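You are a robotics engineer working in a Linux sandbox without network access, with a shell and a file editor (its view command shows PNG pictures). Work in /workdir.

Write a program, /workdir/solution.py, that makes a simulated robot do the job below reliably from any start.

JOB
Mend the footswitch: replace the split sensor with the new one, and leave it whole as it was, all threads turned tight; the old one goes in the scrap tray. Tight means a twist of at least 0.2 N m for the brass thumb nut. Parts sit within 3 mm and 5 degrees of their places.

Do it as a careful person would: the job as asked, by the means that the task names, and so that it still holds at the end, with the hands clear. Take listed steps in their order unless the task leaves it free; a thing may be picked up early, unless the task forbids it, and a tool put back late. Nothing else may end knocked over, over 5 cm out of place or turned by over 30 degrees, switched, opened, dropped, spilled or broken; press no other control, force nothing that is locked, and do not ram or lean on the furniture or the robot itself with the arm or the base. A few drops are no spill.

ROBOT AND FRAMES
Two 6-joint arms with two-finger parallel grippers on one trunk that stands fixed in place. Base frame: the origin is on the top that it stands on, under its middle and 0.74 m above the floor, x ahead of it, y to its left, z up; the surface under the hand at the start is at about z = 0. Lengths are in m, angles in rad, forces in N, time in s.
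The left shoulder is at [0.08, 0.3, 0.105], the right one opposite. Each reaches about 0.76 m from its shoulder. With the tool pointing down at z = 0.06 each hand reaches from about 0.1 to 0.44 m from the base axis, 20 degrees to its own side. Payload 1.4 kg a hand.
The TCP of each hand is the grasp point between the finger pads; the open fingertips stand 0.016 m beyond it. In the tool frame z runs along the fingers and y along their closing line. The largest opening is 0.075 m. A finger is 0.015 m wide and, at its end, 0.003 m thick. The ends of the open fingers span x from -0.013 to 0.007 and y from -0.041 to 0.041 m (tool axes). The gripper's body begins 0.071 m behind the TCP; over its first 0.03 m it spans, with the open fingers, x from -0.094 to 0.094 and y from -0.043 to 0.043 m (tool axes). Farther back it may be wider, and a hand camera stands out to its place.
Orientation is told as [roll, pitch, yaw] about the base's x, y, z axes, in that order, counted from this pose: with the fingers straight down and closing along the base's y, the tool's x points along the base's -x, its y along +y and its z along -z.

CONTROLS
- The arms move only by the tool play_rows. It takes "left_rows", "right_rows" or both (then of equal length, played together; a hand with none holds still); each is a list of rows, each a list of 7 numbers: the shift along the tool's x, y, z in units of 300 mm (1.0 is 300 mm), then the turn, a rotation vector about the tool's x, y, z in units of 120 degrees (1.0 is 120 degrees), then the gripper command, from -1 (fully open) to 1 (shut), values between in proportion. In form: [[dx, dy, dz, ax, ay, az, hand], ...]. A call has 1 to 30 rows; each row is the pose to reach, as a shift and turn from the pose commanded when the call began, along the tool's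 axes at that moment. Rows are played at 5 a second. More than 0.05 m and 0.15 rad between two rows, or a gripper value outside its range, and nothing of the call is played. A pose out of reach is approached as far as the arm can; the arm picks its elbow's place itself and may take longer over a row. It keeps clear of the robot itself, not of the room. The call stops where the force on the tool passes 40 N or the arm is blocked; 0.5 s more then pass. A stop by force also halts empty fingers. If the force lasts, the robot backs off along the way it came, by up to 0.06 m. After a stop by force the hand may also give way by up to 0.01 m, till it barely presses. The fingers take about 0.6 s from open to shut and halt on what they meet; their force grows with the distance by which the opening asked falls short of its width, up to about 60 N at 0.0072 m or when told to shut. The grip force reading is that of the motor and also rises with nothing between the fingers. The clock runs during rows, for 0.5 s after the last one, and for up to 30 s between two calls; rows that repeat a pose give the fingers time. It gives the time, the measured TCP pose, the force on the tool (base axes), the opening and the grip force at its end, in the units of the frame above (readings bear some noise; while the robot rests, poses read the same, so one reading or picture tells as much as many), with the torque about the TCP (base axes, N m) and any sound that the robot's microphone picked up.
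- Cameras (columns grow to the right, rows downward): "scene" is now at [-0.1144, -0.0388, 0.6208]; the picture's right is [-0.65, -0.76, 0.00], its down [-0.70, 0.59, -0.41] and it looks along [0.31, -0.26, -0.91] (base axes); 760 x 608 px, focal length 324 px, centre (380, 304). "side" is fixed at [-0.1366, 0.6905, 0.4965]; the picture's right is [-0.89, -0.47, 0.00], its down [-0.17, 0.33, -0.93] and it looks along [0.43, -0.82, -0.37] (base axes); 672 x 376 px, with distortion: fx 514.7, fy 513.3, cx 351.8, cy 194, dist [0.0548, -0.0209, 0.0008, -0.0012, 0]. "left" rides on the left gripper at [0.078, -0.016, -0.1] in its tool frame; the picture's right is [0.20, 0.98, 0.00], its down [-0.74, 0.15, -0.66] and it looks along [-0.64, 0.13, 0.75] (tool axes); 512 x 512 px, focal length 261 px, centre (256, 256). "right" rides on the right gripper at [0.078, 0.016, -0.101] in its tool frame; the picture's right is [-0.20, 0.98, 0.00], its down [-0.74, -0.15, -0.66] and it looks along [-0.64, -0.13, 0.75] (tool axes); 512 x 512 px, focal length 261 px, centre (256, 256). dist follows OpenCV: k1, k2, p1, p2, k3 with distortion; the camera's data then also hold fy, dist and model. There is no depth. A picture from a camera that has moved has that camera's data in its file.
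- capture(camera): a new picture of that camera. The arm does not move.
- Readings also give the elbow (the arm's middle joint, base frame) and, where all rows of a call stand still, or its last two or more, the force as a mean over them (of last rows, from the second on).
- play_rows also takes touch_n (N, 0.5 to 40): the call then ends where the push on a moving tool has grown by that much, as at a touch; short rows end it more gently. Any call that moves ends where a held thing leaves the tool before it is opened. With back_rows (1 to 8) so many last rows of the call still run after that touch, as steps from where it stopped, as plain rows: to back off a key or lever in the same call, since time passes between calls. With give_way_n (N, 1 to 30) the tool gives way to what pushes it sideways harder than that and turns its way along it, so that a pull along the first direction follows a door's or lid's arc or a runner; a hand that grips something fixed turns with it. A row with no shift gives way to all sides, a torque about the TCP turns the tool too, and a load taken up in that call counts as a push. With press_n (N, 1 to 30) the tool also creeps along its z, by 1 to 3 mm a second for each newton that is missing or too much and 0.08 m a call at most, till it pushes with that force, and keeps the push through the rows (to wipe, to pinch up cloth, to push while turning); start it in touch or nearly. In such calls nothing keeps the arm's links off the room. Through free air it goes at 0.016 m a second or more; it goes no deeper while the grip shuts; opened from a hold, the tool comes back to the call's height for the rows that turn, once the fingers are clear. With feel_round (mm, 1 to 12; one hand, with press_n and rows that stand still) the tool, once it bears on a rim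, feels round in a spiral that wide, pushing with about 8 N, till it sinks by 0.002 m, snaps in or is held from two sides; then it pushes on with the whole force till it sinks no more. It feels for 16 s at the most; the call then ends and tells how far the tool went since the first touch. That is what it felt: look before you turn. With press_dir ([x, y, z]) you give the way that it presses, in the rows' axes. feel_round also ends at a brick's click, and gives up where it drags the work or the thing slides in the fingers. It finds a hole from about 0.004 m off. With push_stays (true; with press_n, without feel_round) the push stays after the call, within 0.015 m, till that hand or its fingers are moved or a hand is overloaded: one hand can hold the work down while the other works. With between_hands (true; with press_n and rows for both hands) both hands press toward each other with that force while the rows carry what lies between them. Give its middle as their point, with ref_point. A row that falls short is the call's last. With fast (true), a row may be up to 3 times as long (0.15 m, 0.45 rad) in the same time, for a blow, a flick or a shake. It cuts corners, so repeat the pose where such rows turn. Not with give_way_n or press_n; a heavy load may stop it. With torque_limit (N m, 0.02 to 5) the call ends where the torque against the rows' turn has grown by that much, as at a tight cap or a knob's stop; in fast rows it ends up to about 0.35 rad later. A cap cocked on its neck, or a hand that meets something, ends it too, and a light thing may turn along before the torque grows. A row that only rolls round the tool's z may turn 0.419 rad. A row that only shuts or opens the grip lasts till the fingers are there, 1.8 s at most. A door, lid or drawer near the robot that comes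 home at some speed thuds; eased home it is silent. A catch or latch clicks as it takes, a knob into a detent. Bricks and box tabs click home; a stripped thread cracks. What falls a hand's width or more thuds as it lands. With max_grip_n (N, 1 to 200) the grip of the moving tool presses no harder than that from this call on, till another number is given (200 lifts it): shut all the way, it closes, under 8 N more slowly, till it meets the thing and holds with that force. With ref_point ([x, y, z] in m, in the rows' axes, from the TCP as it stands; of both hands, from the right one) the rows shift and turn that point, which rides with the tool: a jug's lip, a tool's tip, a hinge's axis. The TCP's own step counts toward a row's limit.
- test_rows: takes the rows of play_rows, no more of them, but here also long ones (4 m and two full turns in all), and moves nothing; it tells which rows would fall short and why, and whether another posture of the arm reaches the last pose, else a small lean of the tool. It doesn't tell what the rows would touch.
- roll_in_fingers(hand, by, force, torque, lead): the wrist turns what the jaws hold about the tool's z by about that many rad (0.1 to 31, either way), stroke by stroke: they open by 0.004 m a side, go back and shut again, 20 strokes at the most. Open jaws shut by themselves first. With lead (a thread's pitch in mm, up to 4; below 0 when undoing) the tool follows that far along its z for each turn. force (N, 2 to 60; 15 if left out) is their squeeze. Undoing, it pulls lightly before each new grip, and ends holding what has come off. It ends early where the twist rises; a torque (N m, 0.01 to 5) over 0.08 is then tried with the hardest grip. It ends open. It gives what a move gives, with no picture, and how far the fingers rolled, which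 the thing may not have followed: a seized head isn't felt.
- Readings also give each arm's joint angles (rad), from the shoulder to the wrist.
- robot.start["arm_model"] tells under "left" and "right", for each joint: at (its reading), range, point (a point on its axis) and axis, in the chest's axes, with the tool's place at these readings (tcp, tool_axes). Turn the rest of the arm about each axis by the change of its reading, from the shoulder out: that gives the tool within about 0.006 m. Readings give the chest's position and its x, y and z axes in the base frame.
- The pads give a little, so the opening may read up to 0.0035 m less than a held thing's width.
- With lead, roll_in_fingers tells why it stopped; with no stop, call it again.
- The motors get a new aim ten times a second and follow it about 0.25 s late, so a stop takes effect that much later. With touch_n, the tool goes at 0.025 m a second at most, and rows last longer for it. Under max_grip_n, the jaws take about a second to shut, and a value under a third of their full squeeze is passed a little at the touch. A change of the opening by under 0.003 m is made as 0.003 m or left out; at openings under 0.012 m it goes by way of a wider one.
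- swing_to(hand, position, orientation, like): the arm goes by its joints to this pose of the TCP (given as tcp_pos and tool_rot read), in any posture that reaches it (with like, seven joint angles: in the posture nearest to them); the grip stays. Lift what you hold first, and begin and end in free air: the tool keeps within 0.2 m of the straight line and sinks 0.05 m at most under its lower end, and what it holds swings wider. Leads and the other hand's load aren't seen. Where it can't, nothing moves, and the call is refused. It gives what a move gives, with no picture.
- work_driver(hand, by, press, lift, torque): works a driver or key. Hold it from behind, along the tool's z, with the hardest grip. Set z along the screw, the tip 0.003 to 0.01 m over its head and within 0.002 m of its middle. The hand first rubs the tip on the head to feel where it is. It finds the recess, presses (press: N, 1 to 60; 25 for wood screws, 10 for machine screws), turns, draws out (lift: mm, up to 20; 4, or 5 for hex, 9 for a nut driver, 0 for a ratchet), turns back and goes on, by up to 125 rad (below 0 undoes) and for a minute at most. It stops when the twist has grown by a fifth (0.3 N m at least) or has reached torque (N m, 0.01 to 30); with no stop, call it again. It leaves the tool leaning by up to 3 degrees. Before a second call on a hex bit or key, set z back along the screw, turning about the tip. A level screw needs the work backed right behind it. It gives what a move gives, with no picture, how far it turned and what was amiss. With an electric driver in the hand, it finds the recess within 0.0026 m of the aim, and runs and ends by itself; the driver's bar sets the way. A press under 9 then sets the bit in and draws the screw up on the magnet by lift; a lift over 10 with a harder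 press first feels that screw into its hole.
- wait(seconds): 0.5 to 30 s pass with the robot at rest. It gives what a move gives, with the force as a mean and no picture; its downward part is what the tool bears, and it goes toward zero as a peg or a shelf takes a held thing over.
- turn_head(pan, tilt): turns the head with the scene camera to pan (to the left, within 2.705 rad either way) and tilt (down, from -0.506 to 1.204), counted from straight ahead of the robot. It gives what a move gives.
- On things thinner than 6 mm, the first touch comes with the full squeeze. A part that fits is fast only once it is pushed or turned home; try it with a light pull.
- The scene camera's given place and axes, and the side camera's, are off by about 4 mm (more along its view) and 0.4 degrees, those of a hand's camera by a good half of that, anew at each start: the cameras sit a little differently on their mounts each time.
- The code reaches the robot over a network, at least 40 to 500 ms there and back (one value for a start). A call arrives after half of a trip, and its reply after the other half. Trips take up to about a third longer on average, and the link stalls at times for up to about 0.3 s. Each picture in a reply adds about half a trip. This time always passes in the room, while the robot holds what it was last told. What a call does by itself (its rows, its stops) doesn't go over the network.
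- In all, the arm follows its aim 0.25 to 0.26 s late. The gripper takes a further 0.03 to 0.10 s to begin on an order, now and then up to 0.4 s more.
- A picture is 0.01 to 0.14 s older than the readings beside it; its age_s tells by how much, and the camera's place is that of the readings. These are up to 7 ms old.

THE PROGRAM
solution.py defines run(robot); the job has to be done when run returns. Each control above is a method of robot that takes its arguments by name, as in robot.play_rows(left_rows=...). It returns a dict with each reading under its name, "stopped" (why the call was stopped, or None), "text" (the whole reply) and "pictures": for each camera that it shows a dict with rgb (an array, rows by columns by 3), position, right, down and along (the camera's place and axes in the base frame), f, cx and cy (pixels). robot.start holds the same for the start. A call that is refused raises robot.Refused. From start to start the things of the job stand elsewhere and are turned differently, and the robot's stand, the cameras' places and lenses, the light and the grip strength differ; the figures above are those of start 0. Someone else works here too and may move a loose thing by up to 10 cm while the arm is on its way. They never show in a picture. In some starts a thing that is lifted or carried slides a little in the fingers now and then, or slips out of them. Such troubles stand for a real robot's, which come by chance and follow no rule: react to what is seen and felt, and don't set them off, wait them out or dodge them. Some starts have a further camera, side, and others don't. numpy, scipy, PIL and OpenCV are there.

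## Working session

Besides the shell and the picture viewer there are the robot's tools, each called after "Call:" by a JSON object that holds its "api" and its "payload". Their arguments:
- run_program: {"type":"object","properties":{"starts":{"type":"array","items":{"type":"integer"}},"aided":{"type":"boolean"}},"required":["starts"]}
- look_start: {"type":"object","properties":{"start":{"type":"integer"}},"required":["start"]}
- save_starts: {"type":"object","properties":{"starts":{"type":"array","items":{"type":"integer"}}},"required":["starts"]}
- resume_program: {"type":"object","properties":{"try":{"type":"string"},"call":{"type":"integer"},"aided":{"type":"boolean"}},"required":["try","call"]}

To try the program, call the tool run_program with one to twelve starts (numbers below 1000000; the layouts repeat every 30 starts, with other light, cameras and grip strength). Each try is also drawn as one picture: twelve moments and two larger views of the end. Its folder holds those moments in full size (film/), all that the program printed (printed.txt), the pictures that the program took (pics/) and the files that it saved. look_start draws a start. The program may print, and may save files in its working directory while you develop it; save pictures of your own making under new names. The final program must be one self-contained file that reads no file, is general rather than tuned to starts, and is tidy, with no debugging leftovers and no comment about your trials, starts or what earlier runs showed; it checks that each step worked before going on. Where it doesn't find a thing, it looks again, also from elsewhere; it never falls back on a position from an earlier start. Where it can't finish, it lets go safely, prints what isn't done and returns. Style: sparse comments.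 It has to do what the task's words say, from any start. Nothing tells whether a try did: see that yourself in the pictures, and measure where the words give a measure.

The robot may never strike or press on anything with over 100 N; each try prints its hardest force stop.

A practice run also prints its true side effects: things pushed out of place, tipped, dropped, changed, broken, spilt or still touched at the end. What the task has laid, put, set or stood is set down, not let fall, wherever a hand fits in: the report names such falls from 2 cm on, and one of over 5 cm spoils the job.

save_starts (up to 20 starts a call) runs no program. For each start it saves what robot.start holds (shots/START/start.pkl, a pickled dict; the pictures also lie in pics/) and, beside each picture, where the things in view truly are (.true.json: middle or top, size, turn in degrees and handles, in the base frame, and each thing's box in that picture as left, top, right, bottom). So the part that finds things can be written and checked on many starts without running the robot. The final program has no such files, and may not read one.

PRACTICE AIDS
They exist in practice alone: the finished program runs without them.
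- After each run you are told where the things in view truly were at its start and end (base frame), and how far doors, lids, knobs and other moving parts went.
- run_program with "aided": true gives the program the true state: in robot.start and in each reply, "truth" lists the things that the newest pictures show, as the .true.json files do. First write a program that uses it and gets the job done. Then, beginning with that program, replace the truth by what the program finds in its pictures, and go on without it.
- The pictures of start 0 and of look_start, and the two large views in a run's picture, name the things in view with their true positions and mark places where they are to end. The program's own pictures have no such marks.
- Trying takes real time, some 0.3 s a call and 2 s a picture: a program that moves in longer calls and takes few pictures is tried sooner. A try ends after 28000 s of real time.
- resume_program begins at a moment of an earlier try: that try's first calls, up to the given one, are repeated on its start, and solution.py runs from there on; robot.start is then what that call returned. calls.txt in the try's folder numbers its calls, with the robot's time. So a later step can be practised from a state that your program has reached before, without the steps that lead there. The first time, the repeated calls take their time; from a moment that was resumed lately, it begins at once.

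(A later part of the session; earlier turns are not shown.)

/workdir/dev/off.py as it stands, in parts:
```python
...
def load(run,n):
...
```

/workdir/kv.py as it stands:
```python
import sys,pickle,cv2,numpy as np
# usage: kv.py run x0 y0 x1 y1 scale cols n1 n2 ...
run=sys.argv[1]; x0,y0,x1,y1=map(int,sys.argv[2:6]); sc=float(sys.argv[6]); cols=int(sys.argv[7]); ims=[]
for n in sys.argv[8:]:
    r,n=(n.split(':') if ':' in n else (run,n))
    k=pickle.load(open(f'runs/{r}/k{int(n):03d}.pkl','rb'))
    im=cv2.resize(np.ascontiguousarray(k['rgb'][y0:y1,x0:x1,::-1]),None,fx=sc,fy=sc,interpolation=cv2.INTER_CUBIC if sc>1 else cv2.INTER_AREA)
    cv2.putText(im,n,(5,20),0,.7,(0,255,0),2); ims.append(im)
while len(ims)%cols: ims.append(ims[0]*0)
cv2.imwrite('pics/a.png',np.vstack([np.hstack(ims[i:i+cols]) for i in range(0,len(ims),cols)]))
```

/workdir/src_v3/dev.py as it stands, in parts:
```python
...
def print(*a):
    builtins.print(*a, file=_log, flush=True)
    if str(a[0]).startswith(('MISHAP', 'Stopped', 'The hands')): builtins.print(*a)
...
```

```bash
cd /workdir; sed -n '/checkpoint undo0/,$p' runs/021_start138/log.txt | grep -v "sight\|\^\^\|^    \|File\|^$" | sed 's/aim-q \[[^]]*\] //; s/ play / /' | cut -c1-140 | head -36; grep -h "fast.*stopped" runs/0{18,2}*/log.txt | wc -l; grep -l "fast.*stopped" runs/0*/log.txt; python3 kv.py 021_start138 100 100 412 412 1.4 4 12 13 14 15
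```

```text
=== checkpoint undo0 call 35 sim 103.9 real 185
  109s l 24  [-1.2 -98.2 80.7|0.3 -0.0 174.9] w38.9 F [-0.6, 3.3, -0.8] M 0.01 G 0.1  
  pic 10 
  refine [-0.2 -97.0 31.7|-0.0 -0.0 0.0] 62 74
  111s l 3  [-0.2 -97.1 52.8|-0.1 -0.1 175.2] w38.9 F [-0.5, 0.5, 0.3] M 0.0 G 0.2  
  pic 11 
  refine [-0.7 -97.3 30.9|-0.0 -0.0 0.0] 55 74
  118s l 29 {'fast': True} [0.5 -96.1 49.3|-0.4 -0.2 175.0] w37.8 F [0.3, -0.9, 0.5] M 0.03 G 0.0  
  125s l 29 {'fast': True} [0.5 -95.8 50.4|-0.3 -0.0 175.1] w37.4 F [-0.4, -0.2, -0.3] M 0.05 G 0.1  
  pic 12 
  refine [-1.0 -97.3 32.1|-0.0 -0.0 0.0] 54 70
  132s l 29 {'fast': True} [0.3 -94.9 48.7|-0.5 -0.2 175.2] w37.8 F [-1.2, 1.2, 0.9] M 0.04 G 0.1  
  139s l 29 {'fast': True} [1.2 -95.6 51.0|-0.5 -0.2 175.0] w37.8 F [-0.4, -1.2, 0.7] M -0.02 G 0.1  
  146s l 29 {'fast': True} [0.4 -96.8 51.8|-0.3 -0.2 175.0] w37.8 F [-0.9, -0.3, 1.0] M -0.01 G 0.1  
  153s l 29 {'fast': True} [0.5 -95.7 52.5|-0.5 -0.2 175.0] w38.2 F [0.3, -1.2, 0.7] M 0.0 G 0.0  
  pic 13 
  refine [-0.9 -97.2 35.1|-0.0 -0.0 0.0] 56 70
  160s l 29 {'fast': True} [-0.5 -96.1 53.0|-0.5 -0.0 174.9] w37.8 F [0.6, -2.3, 0.2] M 0.01 G 0.0  
  167s l 29 {'fast': True} [-0.9 -95.7 52.2|-0.5 -0.4 174.9] w37.8 F [0.2, -1.3, 0.8] M 0.07 G 0.1  
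  174s l 29 {'fast': True} [0.9 -96.2 54.3|-0.6 0.1 174.9] w38.2 F [-0.3, -1.7, 0.7] M 0.0 G 0.1  
  181s l 29 {'fast': True} [-2.0 -96.2 54.2|-0.5 -0.5 175.1] w37.4 F [-0.3, -0.8, 0.1] M 0.03 G 0.1  
  188s l 29 {'fast': True} [0.1 -95.8 55.6|-0.6 0.1 174.9] w38.5 F [-0.4, 0.0, -0.8] M 0.04 G 0.0  
  190s l 29 {'fast': True} [2.2 -113.4 58.6|-1.0 -4.1 -70.8] w21.6 F [-0.6, 1.4, -1.5] M -0.08 G 0.1 stopped in row 7 (left hand): the held 
  191s l 0 restart [2.2 -115.9 58.6|-1.1 -4.7 -70.7] w21.6 F [0.3, -0.2, 0.0] M -0.02 G 0.1  
MISHAP the left arm was stopped
<run_path>.Mishap: the left arm was stopped
  192s l 2  [1.4 -115.2 76.6|-1.1 -4.2 -70.8] w37.4 F [0.8, -1.1, -1.4] M -0.01 G 0.0  
  197s l 19  [0.5 -96.5 78.1|-0.3 -0.2 175.0] w37.4 F [-0.1, -2.2, 0.6] M 0.01 G 0.1  
  pic 14 brass thumb nut [0.207, -0.037, 0.045] yaw -41.0 tilt 0 z [0.038, 0.052]
  refine [-0.7 -97.2 36.8|-0.0 -0.0 0.0] 58 74
  198s l 3  [-1.7 -97.7 58.8|0.3 -0.3 175.0] w37.4 F [0.1, -0.3, 1.3] M 0.02 G 0.1  
  pic 15 brass thumb nut [0.207, -0.037, 0.045] yaw -41.0 tilt 0 z [0.038, 0.052]
  refine [-0.8 -97.4 37.1|0.0 -0.0 0.0] 59 74
  206s l 29 {'fast': True} [1.5 -96.7 56.3|-0.6 0.3 175.2] w37.4 F [-0.3, -0.4, 1.1] M 0.02 G 0.1  
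  208s l 29 {'fast': True} [3.6 -112.8 57.7|-0.7 -3.9 -70.4] w21.6 F [-0.9, 0.2, 0.4] M -0.04 G 0.1 stopped in row 7 (left hand): the held t
  209s l 0 restart [3.8 -115.8 57.7|-0.8 -4.6 -70.5] w21.6 F [0.0, -0.4, -0.2] M -0.02 G 0.1  
9
runs/013_start0/log.txt
runs/014_start0/log.txt
runs/015_start0/log.txt
runs/018_start105/log.txt
runs/021_start138/log.txt
```

View /workdir/pics/a.png

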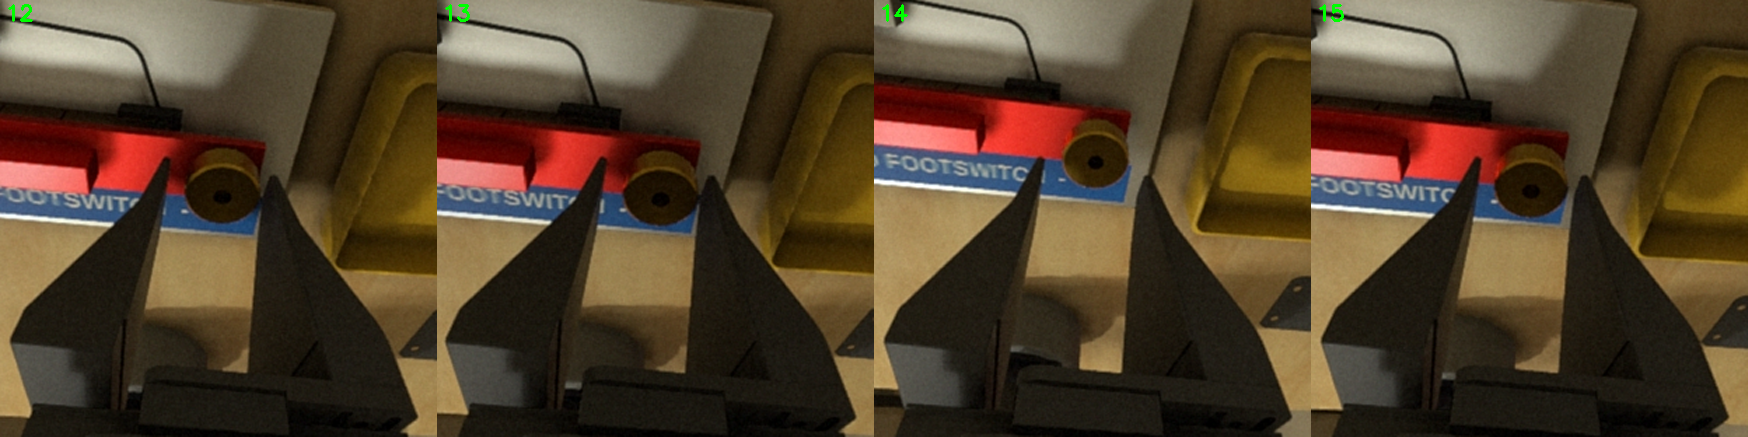

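```bash
cd /workdir; sed -n '/checkpoint undo0/,$p' runs/021_start138/log.txt | grep "pic.*brass\|fast" | tail -26 | sed 's/aim-q \[[^]]*\] //; s/ play / /; s/brass thumb nut//' | cut -c1-120; grep -h "fast.*stopped" runs/01[345]_start0/log.txt runs/018_start105/log.txt | sed 's/aim-q \[[^]]*\] //' | cut -c1-200 | head -8; python3 - <<'E'
import pickle,glob
for run in ('021_start138','021_start103','021_start116','021_start126'):
    out=[]
    for f in sorted(glob.glob(f'runs/{run}/k[0-9]*.pkl'))[3:18]:
        k=pickle.load(open(f,'rb'))
        out.append(f[-6:-4]+':'+' '.join('%d/%d'%(t['yaw'],t['foot_top_z'][0]*1000) for t in sorted(k['truth'],key=lambda t:-t['centre'][1]) if t['name']=='brass thumb nut'))
    print(run,' | '.join(out))
E
```

```text
  208s l 29 {'fast': True} [3.6 -112.8 57.7|-0.7 -3.9 -70.4] w21.6 F [-0.9, 0.2, 0.4] M -0.04 G 0.1 stopped in row 7 (le
    self.play(path, [squeeze if k <= count + 1 else CLEAR for k in range(len(path))], fast=True)
  pic 16  [0.207, -0.037, 0.045] yaw -41.0 tilt 0 z [0.038, 0.052]
  pic 17  [0.207, -0.037, 0.045] yaw -41.0 tilt 0 z [0.038, 0.052]
  220s l 29 {'fast': True} [4.0 -116.6 58.2|-0.6 -4.7 -70.7] w21.6 F [-0.6, 0.2, 1.4] M -0.01 G 0.1 stopped in row 7 (le
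    self.play(path, [squeeze if k <= count + 1 else CLEAR for k in range(len(path))], fast=True)
  pic 18  [0.207, -0.037, 0.045] yaw -41.0 tilt 0 z [0.038, 0.052]
  pic 19  [0.207, -0.037, 0.045] yaw -41.0 tilt 0 z [0.038, 0.052]
  231s l 29 {'fast': True} [3.7 -116.8 58.2|-0.8 -4.9 -70.4] w22.0 F [-0.2, -0.2, -0.5] M -0.01 G 0.0 stopped in row 7 (
    self.play(path, [squeeze if k <= count + 1 else CLEAR for k in range(len(path))], fast=True)
  pic 20  [0.207, -0.037, 0.045] yaw -41.0 tilt 0 z [0.038, 0.052]
  pic 21  [0.207, -0.037, 0.045] yaw -41.0 tilt 0 z [0.038, 0.052]
  242s l 29 {'fast': True} [3.5 -112.6 58.7|-0.6 -4.0 -70.5] w23.4 F [-0.2, -0.5, 0.8] M -0.01 G 3.0 stopped in row 7 (l
    self.play(path, [squeeze if k <= count + 1 else CLEAR for k in range(len(path))], fast=True)
  pic 22  [0.207, -0.037, 0.045] yaw -41.0 tilt 0 z [0.038, 0.052]
  pic 23  [0.207, -0.037, 0.045] yaw -41.0 tilt 0 z [0.038, 0.052]
  253s l 29 {'fast': True} [4.2 -109.5 58.1|-0.3 -3.2 -70.6] w24.1 F [-0.5, 2.0, -1.0] M -0.05 G 0.4 stopped in row 7 (l
    self.play(path, [squeeze if k <= count + 1 else CLEAR for k in range(len(path))], fast=True)
  pic 24  [0.207, -0.037, 0.045] yaw -41.0 tilt 0 z [0.038, 0.052]
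  pic 25  [0.207, -0.037, 0.045] yaw -41.0 tilt 0 z [0.038, 0.052]
  265s l 29 {'fast': True} [12.3 -106.4 55.0|-0.7 -3.3 -31.7] w21.2 F [0.4, -0.5, -0.3] M 0.03 G 0.0 stopped in row 9 (l
    self.play(path, [squeeze if k <= count + 1 else CLEAR for k in range(len(path))], fast=True)
  pic 26  [0.207, -0.037, 0.045] yaw -41.0 tilt 0 z [0.038, 0.052]
  pic 27  [0.207, -0.037, 0.045] yaw -41.0 tilt 0 z [0.038, 0.052]
  277s l 29 {'fast': True} [2.7 -111.8 57.5|-0.7 -3.7 -74.2] w22.0 F [0.1, -1.4, -0.1] M -0.08 G 0.1 stopped in row 7 (l
    self.play(path, [squeeze if k <= count + 1 else CLEAR for k in range(len(path))], fast=True)
  443s play r 13 {'fast': True} [13.9 -93.1 49.6|-0.1 -3.4 22.3] w22.4 F [0.9, -0.4, 0.7] M 0.0 G 0.1 stopped in row 6 (right hand): the held thing left the tool; the commanded pose is now the measure
  440s play r 27 {'fast': True, 'torque_limit': 0.12} [-1.3 -101.5 48.7|-0.0 -1.7 -99.7] w25.3 F [-2.7, 2.0, -0.8] M -0.12 G 16.2 stopped in row 11 (right hand): the torque grew by the amount asked; t
  440s play r 27 {'fast': True, 'torque_limit': 0.12} [-0.9 -101.6 49.1|0.2 -1.7 -97.8] w25.3 F [-0.5, 0.3, -0.3] M -0.03 G 14.8 stopped in row 11 (right hand): the torque grew by the amount asked; th
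  114s play l 27 {'fast': True} [2.2 -98.3 51.2|-0.0 -0.5 -60.4] w23.8 F [1.2, -1.1, -0.4] M -0.02 G 0.1 stopped in row 8 (left hand): the held thing left the tool; the commanded pose is now the measuTraceback (most recent call last):
  File "<stdin>", line 6, in <module>
  File "<stdin>", line 6, in <lambda>
KeyError: 'centre'
```

```bash
cd /workdir; cat > dev/slides.py <<'E'
import sys,re,numpy as np
for run in sys.argv[1:]:
    prev=None; out=[]; pic=None; step=''
    for l in open(f'runs/{run}/log.txt'):
        if l.startswith('  pic'): pic=l.split()[1]
        if l.startswith('==='): step=l.split()[2]; prev=None
        if l.startswith('MISHAP'): prev=None
        m=re.match(r'  held \[(.*?)\] ([\d.]+)',l)
        if m:
            v=np.array(m[1].replace('|',' ').split(),float); s=float(m[2])
            if s<0.45 or (prev is not None and (abs(v-prev)[:3].max()>1.2 or abs(v-prev)[3:5].max()>1.5)): out.append('after %s pic %s %s s%.2f'%(step,pic,m[1],s))
            prev=v
    print(run,*out,sep='\n   ')
E
python3 dev/slides.py $(cd runs; ls -d 021*)
```

```text
021_start103
   after undo0 pic 15 0.2 0.3 0.7|-0.5 -0.0 0.0 s0.63
   after baroff pic 26 0.4 -0.1 -1.6|0.2 0.0 -0.2 s0.43
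   after scrap pic 32 -0.9 -0.8 1.2|0.0 0.0 0.2 s0.41
   after new pic 45 -0.1 -0.5 2.4|0.0 -0.1 0.0 s0.74
021_start116
   after survey pic 9 -0.3 1.1 -0.1|0.2 0.0 0.0 s0.65
   after scrap pic 40 0.3 0.8 -1.0|-0.1 0.0 0.1 s0.64
021_start120
021_start122
   after survey pic 9 0.1 3.2 3.7|1.6 -0.0 -0.0 s0.62
   after scrap pic 32 -0.6 0.6 1.5|0.5 -0.1 -0.2 s0.66
   after new pic 46 -0.1 0.1 3.0|-0.2 -0.0 -0.1 s0.64
021_start126
   after scrap pic 35 -1.1 0.7 -0.2|-0.1 -0.0 -0.0 s0.44
   after scrap pic 38 -1.1 0.8 -0.2|-0.1 -0.0 -0.0 s0.41
   after scrap pic 39 -0.9 0.7 1.3|-0.9 0.0 0.1 s0.65
   after scrap pic 45 -0.6 0.8 1.3|-0.9 0.0 0.1 s0.43
   after baron pic 63 0.1 0.8 2.6|1.8 0.0 0.0 s0.65
021_start129
   after undo1 pic 21 -0.4 -1.8 -0.6|-0.2 -0.0 -0.6 s0.43
   after new pic 49 0.0 1.8 1.5|0.1 -0.0 -0.2 s0.69
021_start131
   after survey pic 9 -0.4 3.1 1.0|1.1 0.0 0.0 s0.63
021_start135
   after survey pic 8 -0.2 0.0 0.8|-1.6 -0.0 0.0 s0.69
   after scrap pic 34 -0.1 1.5 2.9|2.1 0.2 0.2 s0.73
   after new pic 47 -0.0 1.5 3.0|0.3 0.0 -0.2 s0.66
   after nut0 pic 74 -0.1 -0.9 1.4|-0.2 -0.0 0.0 s0.44
021_start138
021_start143
   after undo0 pic 14 0.0 -0.2 0.3|-0.2 0.0 0.0 s0.02
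   after undo0 pic 15 -0.2 1.4 -2.3|-0.4 -0.0 0.0 s0.64
   after scrap pic 35 0.5 -24.4 -0.6|0.3 0.0 0.2 s0.41
   after scrap pic 39 -0.0 -0.3 0.1|-0.0 -0.0 0.0 s0.57
   after new pic 53 0.1 0.8 1.6|0.2 0.0 0.1 s0.64
```

```bash
cd /workdir; ls; wc -l src/*; cat build.sh; cat dev/sub.py; cat src/e_job.py
```

```text
__pycache__
build.sh
buildx.sh
crop.py
dev
kv.py
lg.sh
mont.py
pics
rect.py
runs
shots
solution.py
src
src_v1
src_v2
src_v3
start0
summ.py
   90 src/a_geo.py
  212 src/b_edges.py
   90 src/c_parts.py
  352 src/d_arm.py
   75 src/dev.py
  542 src/e_job.py
   18 src/x1.py
   25 src/x2.py
   31 src/x3.py
   57 src/x4.py
   24 src/x5.py
   41 src/x6.py
   13 src/x7.py
   26 src/x8.py
 1596 total
#!/bin/bash
# usage: build.sh [RUN CHECKPOINT|- -] [STOP]
cd /workdir
if [ -n "$1" ] && [ "$1" != - ]; then R="('$1','$2')"; grep "checkpoint $2 " runs/$1/log.txt; else R=None; fi
{ cat src/a_geo.py src/b_edges.py src/c_parts.py src/d_arm.py src/dev.py; echo "RESUME = $R; STOP = '$3'"; cat src/e_job.py; } > solution.py
python3 -m py_compile solution.py; date
def sub(f,a,b):
    f='/workdir/src/'+f+'.py'; s=open(f).read(); assert s.count(a)==1,(f,s.count(a),a); open(f,'w').write(s.replace(a,b))
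def between(f,a,z,b):
    f='/workdir/src/'+f+'.py'; s=open(f).read(); assert s.count(a)==1,(f,s.count(a),a); i=s.index(a); j=s.index(z,i+1) if z else len(s); open(f,'w').write(s[:i]+b+s[j:])


# ---------------------------------------------------------------- the job

class Job:
    def __init__(self, robot):
        self.robot = robot
        self.head = robot.start["pictures"]["scene"]["position"]
        self.at = {BAR: shift(z=BAR_REST), OLD: shift(z=SEAT), NEW: None, TRAY: None,
                   **{nut: shift(0, y, NUT_REST) for nut, y in STUDS_OF.items()}}
        self.arms = [Arm(robot, hand, self.at) for hand in ("left", "right")]

    # ------------------------------------------------------------ finding things

    def overview(self, target):
        """A picture from the head, turned towards a point of the base frame."""
        towards = target - np.array(self.head)
        tilt = np.arctan2(-towards[2], norm(towards[:2]))
        self.robot.turn_head(pan=float(np.arctan2(towards[1], towards[0])), tilt=float(np.clip(tilt, 0, 1.2)))
        return Picture(self.robot.capture(camera="scene")["pictures"]["scene"])

    def survey(self):
        """Finds the footswitch and what belongs to it, and makes the nearer arm ready."""
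        picture = Picture(self.robot.start["pictures"]["scene"])
        mount, share = spot(picture, MOUNT, (0.25, 0, 0), 0.5)
        for y in (-0.3, 0.3, 0):
            if share > 0.35:
                break
            for arm in self.arms:
                if arm.points[0, 1] * y > 0:
                    arm.move(arm.rest_pose(0.16))
            other = self.overview(np.array([0.25, y, 0]))
            T, more = spot(other, MOUNT, (0.25, y, 0), 0.4)
            if more > share:
                picture, mount, share = other, T, more
        if share < 0.2:
            raise Trouble("the footswitch is not to be seen")
        picture.pose = inv(mount) @ picture.pose
        for part in (NEW, TRAY):
            self.at[part] = self.spot(picture, part, np.eye(4), 0.5)
        for arm in self.arms:
            arm.mount = mount
        self.arms.sort(key=lambda arm: norm(arm.points[0, :2] - mount[:2, 3]))
        self.use(self.arm)

    def use(self, arm):
        """Clears the way for an arm; before its first work it looks at its fingers and at the mount."""
        for idle in self.arms:
            if idle is not arm and idle.woken and apart(idle.where(), idle.rest_pose()) > 0.03:
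                idle.travel(idle.rest_pose())
        if arm.woken:
            return
        arm.move(arm.rest_pose(), OPEN)
        shoulder = apply(inv(arm.base()), arm.points[0])[:2]
        outward, distance = np.arctan2(-shoulder[1], -shoulder[0]), norm(shoulder)
        x, y = shoulder * (1 - min(distance, 0.33) / distance)
        sightings, calibrated = 0, False
        for turn, z in ((0, 0.125), (0.9, 0.1), (-0.9, 0.1), (0.4, 0.125), (-0.4, 0.11)):
            arm.move(downward(x, y, z, outward + turn))
            calibrated = calibrated or arm.calibrate_eye()
            sightings += arm.look().mounted
            if calibrated and sightings >= 3:
                break
        if arm is self.arm and not sightings:
            raise Trouble("the %s hand does not see the footswitch" % arm.hand)
        arm.woken = True

    def floor(self, x, y):
        if abs(x) < 0.055 and abs(y) < 0.13:
            return PLATE_TOP
        return TRAY_FLOOR if self.in_tray([(x, y, 0)]) else 0.0

    def in_tray(self, points):
        tray = self.at[TRAY]
        return tray is not None and (abs(apply(inv(tray), points)[:, :2]) < TRAY.size[:2]).all()

    def spot(self, picture, part, around, radius):
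        """A part's rough pose, turned as near as can be to around; look-alikes are left out."""
        hidden, view = picture.hidden.copy(), inv(picture.pose)
        if part is NEW:
            picture.cover(view, LABEL, 3)
        if part in NUTS or part is TRAY:
            for nut in NUTS:
                if nut is not part and apart(self.at[nut], around) > 0.02:
                    picture.cover(view @ self.at[nut], nut.corners * 0.9, 1)
        T, share = spot(picture, part, around[:3, 3], radius)
        picture.hidden = hidden
        if share < {OLD: 0.22, TRAY: 0.3}.get(part, 0.45):
            return None
        return level(*T[:3, 3], heading(around) + (0 if part.round else wrap(heading(T) - heading(around), np.pi)))

    def height_on_stud(self, picture, nut, z):
        T, share = refine(picture, shift(0, STUDS_OF[nut], z), (0.001, 0.001, 0.003, 0, 0, 0), nut.stages(7, 4, 2, 2))
        return T[2, 3] if share > 0.4 and NUT_REST - 0.002 < T[2, 3] < NUT_FREE + 0.002 else None

    def locate(self, arm, part, guess):
        """A part's pose as the hand's camera sees it near guess, or None."""
        picture = arm.look()
        T = self.spot(picture, part, guess, 0.025)
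        if T is None or apart(T, guess) > 0.02:
            T = self.spot(picture, part, guess, 0.12)
        if T is None:
            return None
        spin = 0 if part.round else 0.05
        ray = apply(T, (0, 0, part.patches[0][1][2])) - picture.pose[:3, 3]
        free, share = None, 0.2
        for z in [T[2, 3]] + [z for z in (0.003, 0.018, 0.034) if abs(z - T[2, 3]) > 0.007]:
            other, more = refine(picture, shift(*ray * (z - T[2, 3]) / ray[2]) @ T,
                                 (0.006, 0.006, 0.012, 0.08, 0.08 if part.round else 0.02, spin),
                                 part.stages(12, 8, 5, 3, 2, 2))
            if more > share + 0.1:
                free, share = other, more
            if share > 0.55:
                break
        if free is None:
            return None
        if part.round and apart(free, shift(0, STUDS_OF[part])) < 0.005:
            z = self.height_on_stud(picture, part, free[2, 3])
            if z:
                return level(0, STUDS_OF[part], z, heading(guess))
        floor = self.floor(*free[:2, 3])
        z = min([floor] + [SEAT, BAR_REST, NUT_REST] * (floor == PLATE_TOP), key=lambda z: abs(z - free[2, 3]))
        if not picture.mounted and part is NEW and lean(free) < 0.12:
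            flat = arm.learn(picture, part.stages(12, 8, 5, 3, 2, 2), flattened(T, z), (0.01, 0.01, 0, 0, 0, 0.05))
            return free if flat is None else flat
        if abs(z - free[2, 3]) < 0.004 and lean(free) < 0.1:
            flat, flat_share = refine(picture, flattened(free, z), (0.004, 0.004, 0, 0, 0, spin), part.stages(6, 3, 2, 2))
            if flat_share > 0.6 * share:
                return flat
        return free

    def search(self, part, arm):
        """Yields likely places of a part, as seen from the head and then by the hand from further places."""
        last = self.at[part]
        around = np.eye(4) if last is None else flattened(last, 0)
        for offset in (None, (0, 0), (0, 0.15), (0, -0.15), (0.06, 0.3), (0.06, -0.3), (-0.06, 0.07), (0.08, -0.07)):
            pictures = []
            if offset:
                view = self.view_pose(arm, np.clip(around[0, 3] + offset[0], -0.06, 0.04), around[1, 3] + offset[1])
                if view is None:
                    continue
                self.use(arm)
                arm.travel(view, None if arm.load else OPEN)
                pictures.append(arm.look())
            pictures.append(self.overview(apply(arm.base(), around[:3, 3])))
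            pictures[-1].pose = inv(arm.base()) @ pictures[-1].pose
            for picture in pictures:
                T = self.spot(picture, part, around, 0.5 if last is None else 0.15 if part is OLD else 0.3)
                if T is not None:
                    yield raised(T, self.floor(*T[:2, 3]))

    def view_pose(self, arm, x, y):
        out = np.array([x, y]) - apply(inv(arm.base()), arm.points[0])[:2]
        T = downward(x, y, 0.115, np.arctan2(out[1], out[0]))
        return T if arm.reaches(T) else None

    # ------------------------------------------------------------ taking and placing

    def facing(self, arm, part, T, along=0.0):
        """Of the like poses of a part, the one in which the arm holds it best, or None.

        along is how far from its usual place the part is to be gripped.
        """
        hold = inv(arm.held) if arm.load is part else shift(0, along) @ part.hold
        best, least = None, np.inf
        for turn in np.arange(0, 6.28, np.pi / 12 if part.round else np.pi):
            like = T @ level(0, 0, 0, turn)
            if arm.reaches(like @ hold):
                cost = abs(arm.joints_for(like @ hold)[5]) + 0.5 * (turn > 0 and not part.round)
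                if part.round:
                    fingers = apply(shift(z=0.003) @ like @ hold, finger_points(part.width + 0.012))
                    cost -= 1000 * min(gap(FIXTURES + arm.solids(but=part), fingers).min(), 0.004)
                if cost < least:
                    best, least = like, cost
        return best

    def grasp(self, part, T, arms):
        """The first arm that can take a part at T, if need be off its middle: arm, pose and offset, or None."""
        for along in part.offsets:
            for arm in arms:
                like = self.facing(arm, part, T, along)
                if like is not None:
                    return arm, like, along
        return None

    def aside(self, part, arms):
        """A free place for a part that these arms reach."""
        places = [shift(0.085, 0.04), shift(0.135, 0.04)] + [level(0, y, 0, np.pi / 2) for y in (0.19, 0.24, 0.29, -0.17)]
        if part.round:
            places = [shift(0.037, 1.14 * side * STUDS_OF[part], PLATE_TOP) for side in (1, -1)] + places[2:]
        for T in places:
            points = apply(T, np.linspace(*part.ends, 20))
            gaps = [(abs(apply(inv(place), points)[:, :2]) - other.size[:2]).max(1).min()
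                    for other, place in self.at.items() if other is not part and place is not None]
            if min(gaps) > part.size[0] + 0.008 and all(self.facing(arm, part, T) is not None for arm in arms):
                return T
        raise Trouble("there is no free place for the %s" % part.name)

    def approach(self, part, arm, T, along):
        """Brings the open fingers round a part, by looks on the way down; None if it is not there."""
        opening = part.width + (0.024 if part in (NEW, OLD) else 0.012)
        near = False
        for _ in range(8):
            hold = shift(0, along) @ part.hold
            tool = shift(z=part.size[2] + 0.022 - hold[2, 3]) @ T @ hold
            if not near:
                tool = raised(tool, np.clip(tool[2, 3] + 0.04, 0.085, 0.1))
                if arm.joints_for(tool) is None:
                    tool = raised(tool, 0.08)
            arm.travel(tool, opening)
            seen = self.locate(arm, part, T)
            if seen is None:
                return None
            astray = abs(apply(inv(T) @ seen, part.ends)[:, :2] - part.ends[:, :2]).max()
            self.at[part] = T = seen
            if part.round and self.on_stud(part):
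                raise Mishap("the %s is on its stud" % part.name)
            if astray > 0.02 or apart(arm.where(), T @ hold) > 0.02 or not arm.reaches(T @ hold):
                grasp, near = self.grasp(part, T, [arm]), False
                if grasp is None:
                    raise Mishap("the %s is out of reach" % part.name)
                _, T, along = grasp
            elif near and astray < 0.004:
                arm.move(T @ hold, pace=0.008)
                return T
            else:
                near = True
        return None

    def pick(self, part, arm):
        """Finds a part and lifts it with this arm; from a place that is awkward for it, the part is first brought nearer."""
        known = [] if self.at[part] is None else [self.at[part]]
        for T in itertools.chain(known, self.search(part, arm)):
            grasp = self.grasp(part, T, [arm]) or self.grasp(part, T, self.arms)
            if grasp is None:
                continue
            taker = grasp[0]
            self.use(taker)
            T = self.approach(part, *grasp)
            if T is not None:
                taker.grip(part.squeeze)
                taker.take(part, T)
                self.lift(taker)
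                if taker is not arm or (part is not OLD and abs((part.hold @ arm.held)[1, 3]) > 0.012):
                    self.put_down(taker, self.aside(part, [taker, arm]))
                    self.pick(part, arm)
                return
        raise Trouble("the %s is not to be found within reach" % part.name)

    def lift(self, arm):
        """Lifts what the hand holds straight up, unless it is fast to something, and gives its pose."""
        part, start = arm.load, arm.where()
        height = CARRY - apply(start @ arm.held, part.ends)[:, 2].min()
        for z in (0.008, height) if height > 0.012 else (height,) if height > 0.002 else ():
            arm.move(shift(z=z) @ start, pace=0.006)
            if arm.pull() > 7:
                arm.move(start, pace=0.006)
                self.at[part] = arm.let_go()
                raise Mishap("the %s does not come free" % part.name)
        return arm.see_load(arm.look())

    def put_down(self, arm, goal):
        """Carries the load over goal, lowers it till it bears, and lets go."""
        part = arm.load
        goal = self.facing(arm, part, goal)
        if goal is None:
            raise Mishap("the %s cannot be put there" % part.name)
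        for _ in range(3):
            arm.travel(raised(goal, CARRY) @ inv(arm.held))
            if apart(arm.see_load(arm.look()), goal) < 0.01:
                break
        self.lower(arm, goal)

    def lower(self, arm, goal):
        part = arm.load
        for above in (0.008, 0.002, -0.003, -0.007, -0.011, -0.015, -0.019):
            tool = shift(z=above) @ goal @ inv(arm.held)
            arm.move(tool, pace=0.012)
            if arm.where()[2, 3] - tool[2, 3] > 0.002 and above < 0.005:
                break
        self.at[part] = flattened(arm.let_go(), goal[2, 3])
        arm.rise()

    def press(self, arm, goal, depth):
        """Lowers the load to depth under goal; where it catches, rubs it round. Tells if it got to goal."""
        arm.move(shift(z=-depth) @ goal @ inv(arm.held), pace=0.004)
        for radius in (0.002, 0.0035, None):
            T = arm.see_load(arm.look())
            if apply(T, arm.load.ends)[:, 2].mean() < goal[2, 3] + 0.002 or not radius:
                return radius is not None
            tool = shift(z=-depth) @ goal @ inv(arm.held)
            ring = [shift(radius * np.cos(a), radius * np.sin(a)) @ tool for a in np.arange(12) * np.pi / 5] + [tool]
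            path = [arm.joints_for(T, margin=0) for T in ring]
            if any(q is None for q in path):
                return False
            arm.play(arm.against_friction(path))

    def insert(self, arm, goal, entry):
        """Lines the load up over goal, just above the height at which it may catch, and lowers it home."""
        part = arm.load
        goal = self.facing(arm, part, goal)
        if goal is None:
            raise Mishap("the place of the %s is out of reach" % part.name)
        over = raised(goal, entry + 0.004)
        for _ in range(3):
            arm.see_load(arm.hover(raised(goal, CARRY) @ inv(arm.held)))
            for count in range(6):
                arm.move(over @ inv(arm.held), pace=0.01, insist=count > 0)
                T = arm.see_load(arm.look())
                miss = norm((apply(T, part.ends) - apply(over, part.ends))[:, :2], axis=1).max()
                note("  miss", round(miss * 1000, 2))  # dev
                if miss < 0.0007 + 0.0001 * count:
                    break
            halfway = raised(goal, max(goal[2, 3], entry - 0.005))
            if self.press(arm, halfway, 0.001) and (halfway[2, 3] == goal[2, 3] or self.press(arm, goal, 0.002)):
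                self.at[part] = arm.let_go()
                return
        raise Mishap("the %s does not go home" % part.name)

    def recover(self):
        """Sets down what is still held and lifts the hands."""
        for arm in self.arms:
            if arm.load and arm.grips():
                self.lift(arm)
                self.put_down(arm, self.aside(arm.load, [arm]))
            elif arm.load:
                part, T = arm.load, arm.let_go()
                self.at[part] = flattened(T, self.floor(*T[:2, 3]))
            elif arm.opening < CLEAR:
                arm.grip(max(CLEAR, arm.width))
            arm.rise()

    def attempt(self, step, *args):
        """Does a step, beginning it again after each mishap."""
        for count in range(8):
            try:
                if count:
                    self.recover()
                return step(*args)
            except (Mishap, self.robot.Refused) as mishap:
                why = str(mishap)
                note("MISHAP", why)  # dev
        raise Trouble(why)

    # ------------------------------------------------------------ the nuts

    def nut_height(self, nut, picture=None):
        """Measures how high a nut sits on its stud; if it is not there, notes where it is."""
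        y, z = STUDS_OF[nut], self.at[nut][2, 3]
        z = self.height_on_stud(picture or self.arm.look(), nut, z)
        if z is None:
            self.at[nut] = shift(0, y, PLATE_TOP)
            raise Mishap("the %s is not seen on its stud" % nut.name)
        self.at[nut] = shift(0, y, z)
        return z

    def on_stud(self, nut):
        T = self.at[nut]
        return apart(T, shift(0, STUDS_OF[nut])) < 0.003 and NUT_REST - 0.002 < T[2, 3] < NUT_FREE + 0.002 and lean(T) < 0.1

    def straddle(self, nut, yaw):
        """Puts the open fingers round a nut on its stud, and gives the nut's height."""
        arm, y = self.arm, STUDS_OF[nut]
        self.use(arm)
        z = self.nut_height(nut, arm.hover(downward(0, y, 0.08, yaw), CLEAR))
        arm.move(downward(0, y, z + NUT_GRASP, yaw), pace=0.01)
        return self.nut_height(nut)

    def take_off(self, nut):
        arm, y = self.arm, STUDS_OF[nut]
        if not self.on_stud(nut):
            return self.set_aside(nut)
        low, high = arm.yaw_range(y)
        rise = PITCH * (high - low) / (2 * np.pi)
        z = self.straddle(nut, low)
        for count in range(20):
            start = min(z, NUT_FREE)
            if z > NUT_FREE + 0.0001:
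                break
            arm.stroke(y, start + NUT_GRASP, start + rise + NUT_GRASP, low, high,
                       HARD if z < NUT_REST + 0.0006 else nut.squeeze)
            z += rise
            self.at[nut] = shift(0, y, min(z, NUT_FREE))
            if count % 4 == 1 and z < NUT_FREE - 0.0012:
                z = self.nut_height(nut)
        else:
            raise Mishap("the %s does not come up its stud" % nut.name)
        arm.stroke(y, start + NUT_GRASP, start + NUT_GRASP, low, (low + high) / 2, nut.squeeze, back=False)
        arm.take(nut, self.at[nut])
        holding = arm.where()
        if self.lift(arm)[2, 3] < STUD_TOP - 0.001:
            arm.move(holding)
            arm.let_go()
            raise Mishap("the %s is still on its thread" % nut.name)
        self.put_down(arm, self.aside(nut, [arm]))

    def put_on(self, nut):
        """Starts a nut on its stud, runs it down and turns it tight."""
        arm, y = self.arm, STUDS_OF[nut]
        if not self.on_stud(nut):
            self.pick(nut, arm)
            self.insert(arm, shift(0, y, NUT_FREE), STUD_TOP)
            self.at[nut] = shift(0, y, NUT_FREE)
        low, high = arm.yaw_range(y)
        drop = PITCH * (high - low) / (2 * np.pi)
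        z = self.straddle(nut, high)
        for count in range(20):
            if z - drop < NUT_REST + 0.0004:
                break
            arm.stroke(y, z + NUT_GRASP - 0.0005, z - drop + NUT_GRASP - 0.0005, high, low, nut.squeeze)
            z -= drop
            self.at[nut] = shift(0, y, z)
            if count % 3 == 1 or z < NUT_REST + 0.002:
                z = self.nut_height(nut)
        else:
            raise Mishap("the %s does not run down its stud" % nut.name)
        self.tighten(y, low, high)
        if self.nut_height(nut) > NUT_REST + 0.002:
            raise Mishap("the %s is tight before it is down" % nut.name)
        arm.rise()

    def tighten(self, y, low, high):
        """Turns a nut by long steps till it bears, then by short ones till it is tight."""
        arm, z, peak = self.arm, NUT_REST + NUT_GRASP, 0
        for _ in range(5):
            yaw = high - 0.1
            arm.move(downward(0, y, z, yaw))
            friction = np.clip(arm.twist(), 0.04, 0.2)
            arm.grip(HARD)
            if not arm.grips():
                raise Mishap("the fingers missed a nut")
            while peak < TIGHT and yaw > low + 0.1:
                step = min(0.42 if peak < 0.1 else 0.09, yaw - low)
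                arm.stroke(y, z, z, yaw, yaw - step, HARD, back=False)
                yaw, peak = yaw - step, max(peak, arm.twist() - friction)
            arm.grip(CLEAR)
            if peak >= TIGHT:
                return
            arm.play(arm.against_friction(arm.way_back(y, z, yaw, high)), fast=True)
            arm.look()
        raise Mishap("a nut does not get tight")

    # ------------------------------------------------------------ the other parts

    def set_aside(self, part):
        self.pick(part, self.arm)
        self.put_down(self.arm, self.aside(part, [self.arm]))

    def find_tray(self, arm):
        self.at[TRAY] = next(self.search(TRAY, arm), None)
        if self.at[TRAY] is None:
            raise Trouble("the scrap tray is not to be seen")

    def over_tray(self, arm):
        """Carries the load over the tray's middle, and gives its place in the tray."""
        for _ in range(5):
            goal = self.facing(arm, arm.load, raised(self.at[TRAY], TRAY_FLOOR))
            if goal is None:
                break
            arm.travel(raised(goal, CARRY) @ inv(arm.held))
            picture = arm.look()
            arm.see_load(picture)
            picture.cover(inv(arm.eye) @ arm.held, arm.load.corners)
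            tray = self.spot(picture, TRAY, raised(goal, 0), 0.12)
            if tray is None:
                self.find_tray(arm)
                continue
            self.at[TRAY] = tray
            if apart(tray, goal) < 0.012 and abs(wrap(heading(tray) - heading(goal))) < 0.15:
                return raised(tray, TRAY_FLOOR)
        raise Mishap("the hand does not get over the scrap tray")

    def scrap(self):
        if self.at[TRAY] is None:
            self.find_tray(self.arm)
        arm = next((arm for arm in self.arms if self.facing(arm, OLD, self.at[TRAY]) is not None), None)
        if arm is None:
            self.at[TRAY] = None
            raise Mishap("the scrap tray is out of reach")
        if not self.in_tray(apply(self.at[OLD], OLD.ends)):
            self.pick(OLD, arm)
            self.lower(arm, self.over_tray(arm))
        T = self.locate(arm, OLD, self.at[OLD])
        if T is not None:
            self.at[OLD] = T
        if not self.in_tray(apply(self.at[OLD], OLD.ends)):
            raise Mishap("the split sensor is not in the tray")

    def fit_part(self, part, height, entry):
        arm, goal = self.arm, shift(z=height)
        self.pick(part, arm)
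        self.insert(arm, goal, entry)
        arm.rise(0.07)
        T = self.locate(arm, part, self.at[part])
        if T is not None:
            self.at[part] = T
        if T is None or norm(abs(apply(T, part.ends)) - abs(apply(goal, part.ends)), axis=1).max() > 0.002:
            raise Mishap("the %s does not sit in its place" % part.name)

    def retire(self):
        self.recover()
        for arm in self.arms:
            if arm.woken:
                arm.travel(arm.rest_pose(), OPEN)

    def release(self):
        """Sets down what is held right where it is, and lifts the hands."""
        for arm in self.arms:
            with contextlib.suppress(Trouble, self.robot.Refused):
                if arm.load:
                    T = arm.where() @ arm.held
                    self.lower(arm, raised(T, self.floor(*T[:2, 3])))
            with contextlib.suppress(Trouble, self.robot.Refused):
                arm.load = None
                arm.grip(max(CLEAR, arm.width))
                arm.rise(0.12)


def run(robot):
    job = None if RESUME else Job(robot)
    steps = [("find the footswitch", Job.survey),
             *[("take off the " + nut.name, Job.take_off, nut) for nut in NUTS],
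             ("take off the bar", Job.set_aside, BAR),
             ("scrap the split sensor", Job.scrap),
             ("fit the new sensor", Job.fit_part, NEW, SEAT, CRADLE_TOP),
             ("put back the bar", Job.fit_part, BAR, BAR_REST, STUD_TOP),
             *[("put back and tighten the " + nut.name, Job.put_on, nut) for nut in NUTS]]
    job, steps = dev_begin(job, robot, steps)  # dev
    try:
        while steps:
            job.attempt(steps[0][1], job, *steps[0][2:])
            if checkpoint(job, steps[0][0]): return  # dev
            steps.pop(0)
    except Trouble as why:
        print("Stopped: %s. Not done: %s." % (why, "; ".join(step[0] for step in steps)))
    try:
        job.attempt(job.retire)
    except Trouble as why:
        job.release()
        print("The hands may not be clear: %s." % why)
```

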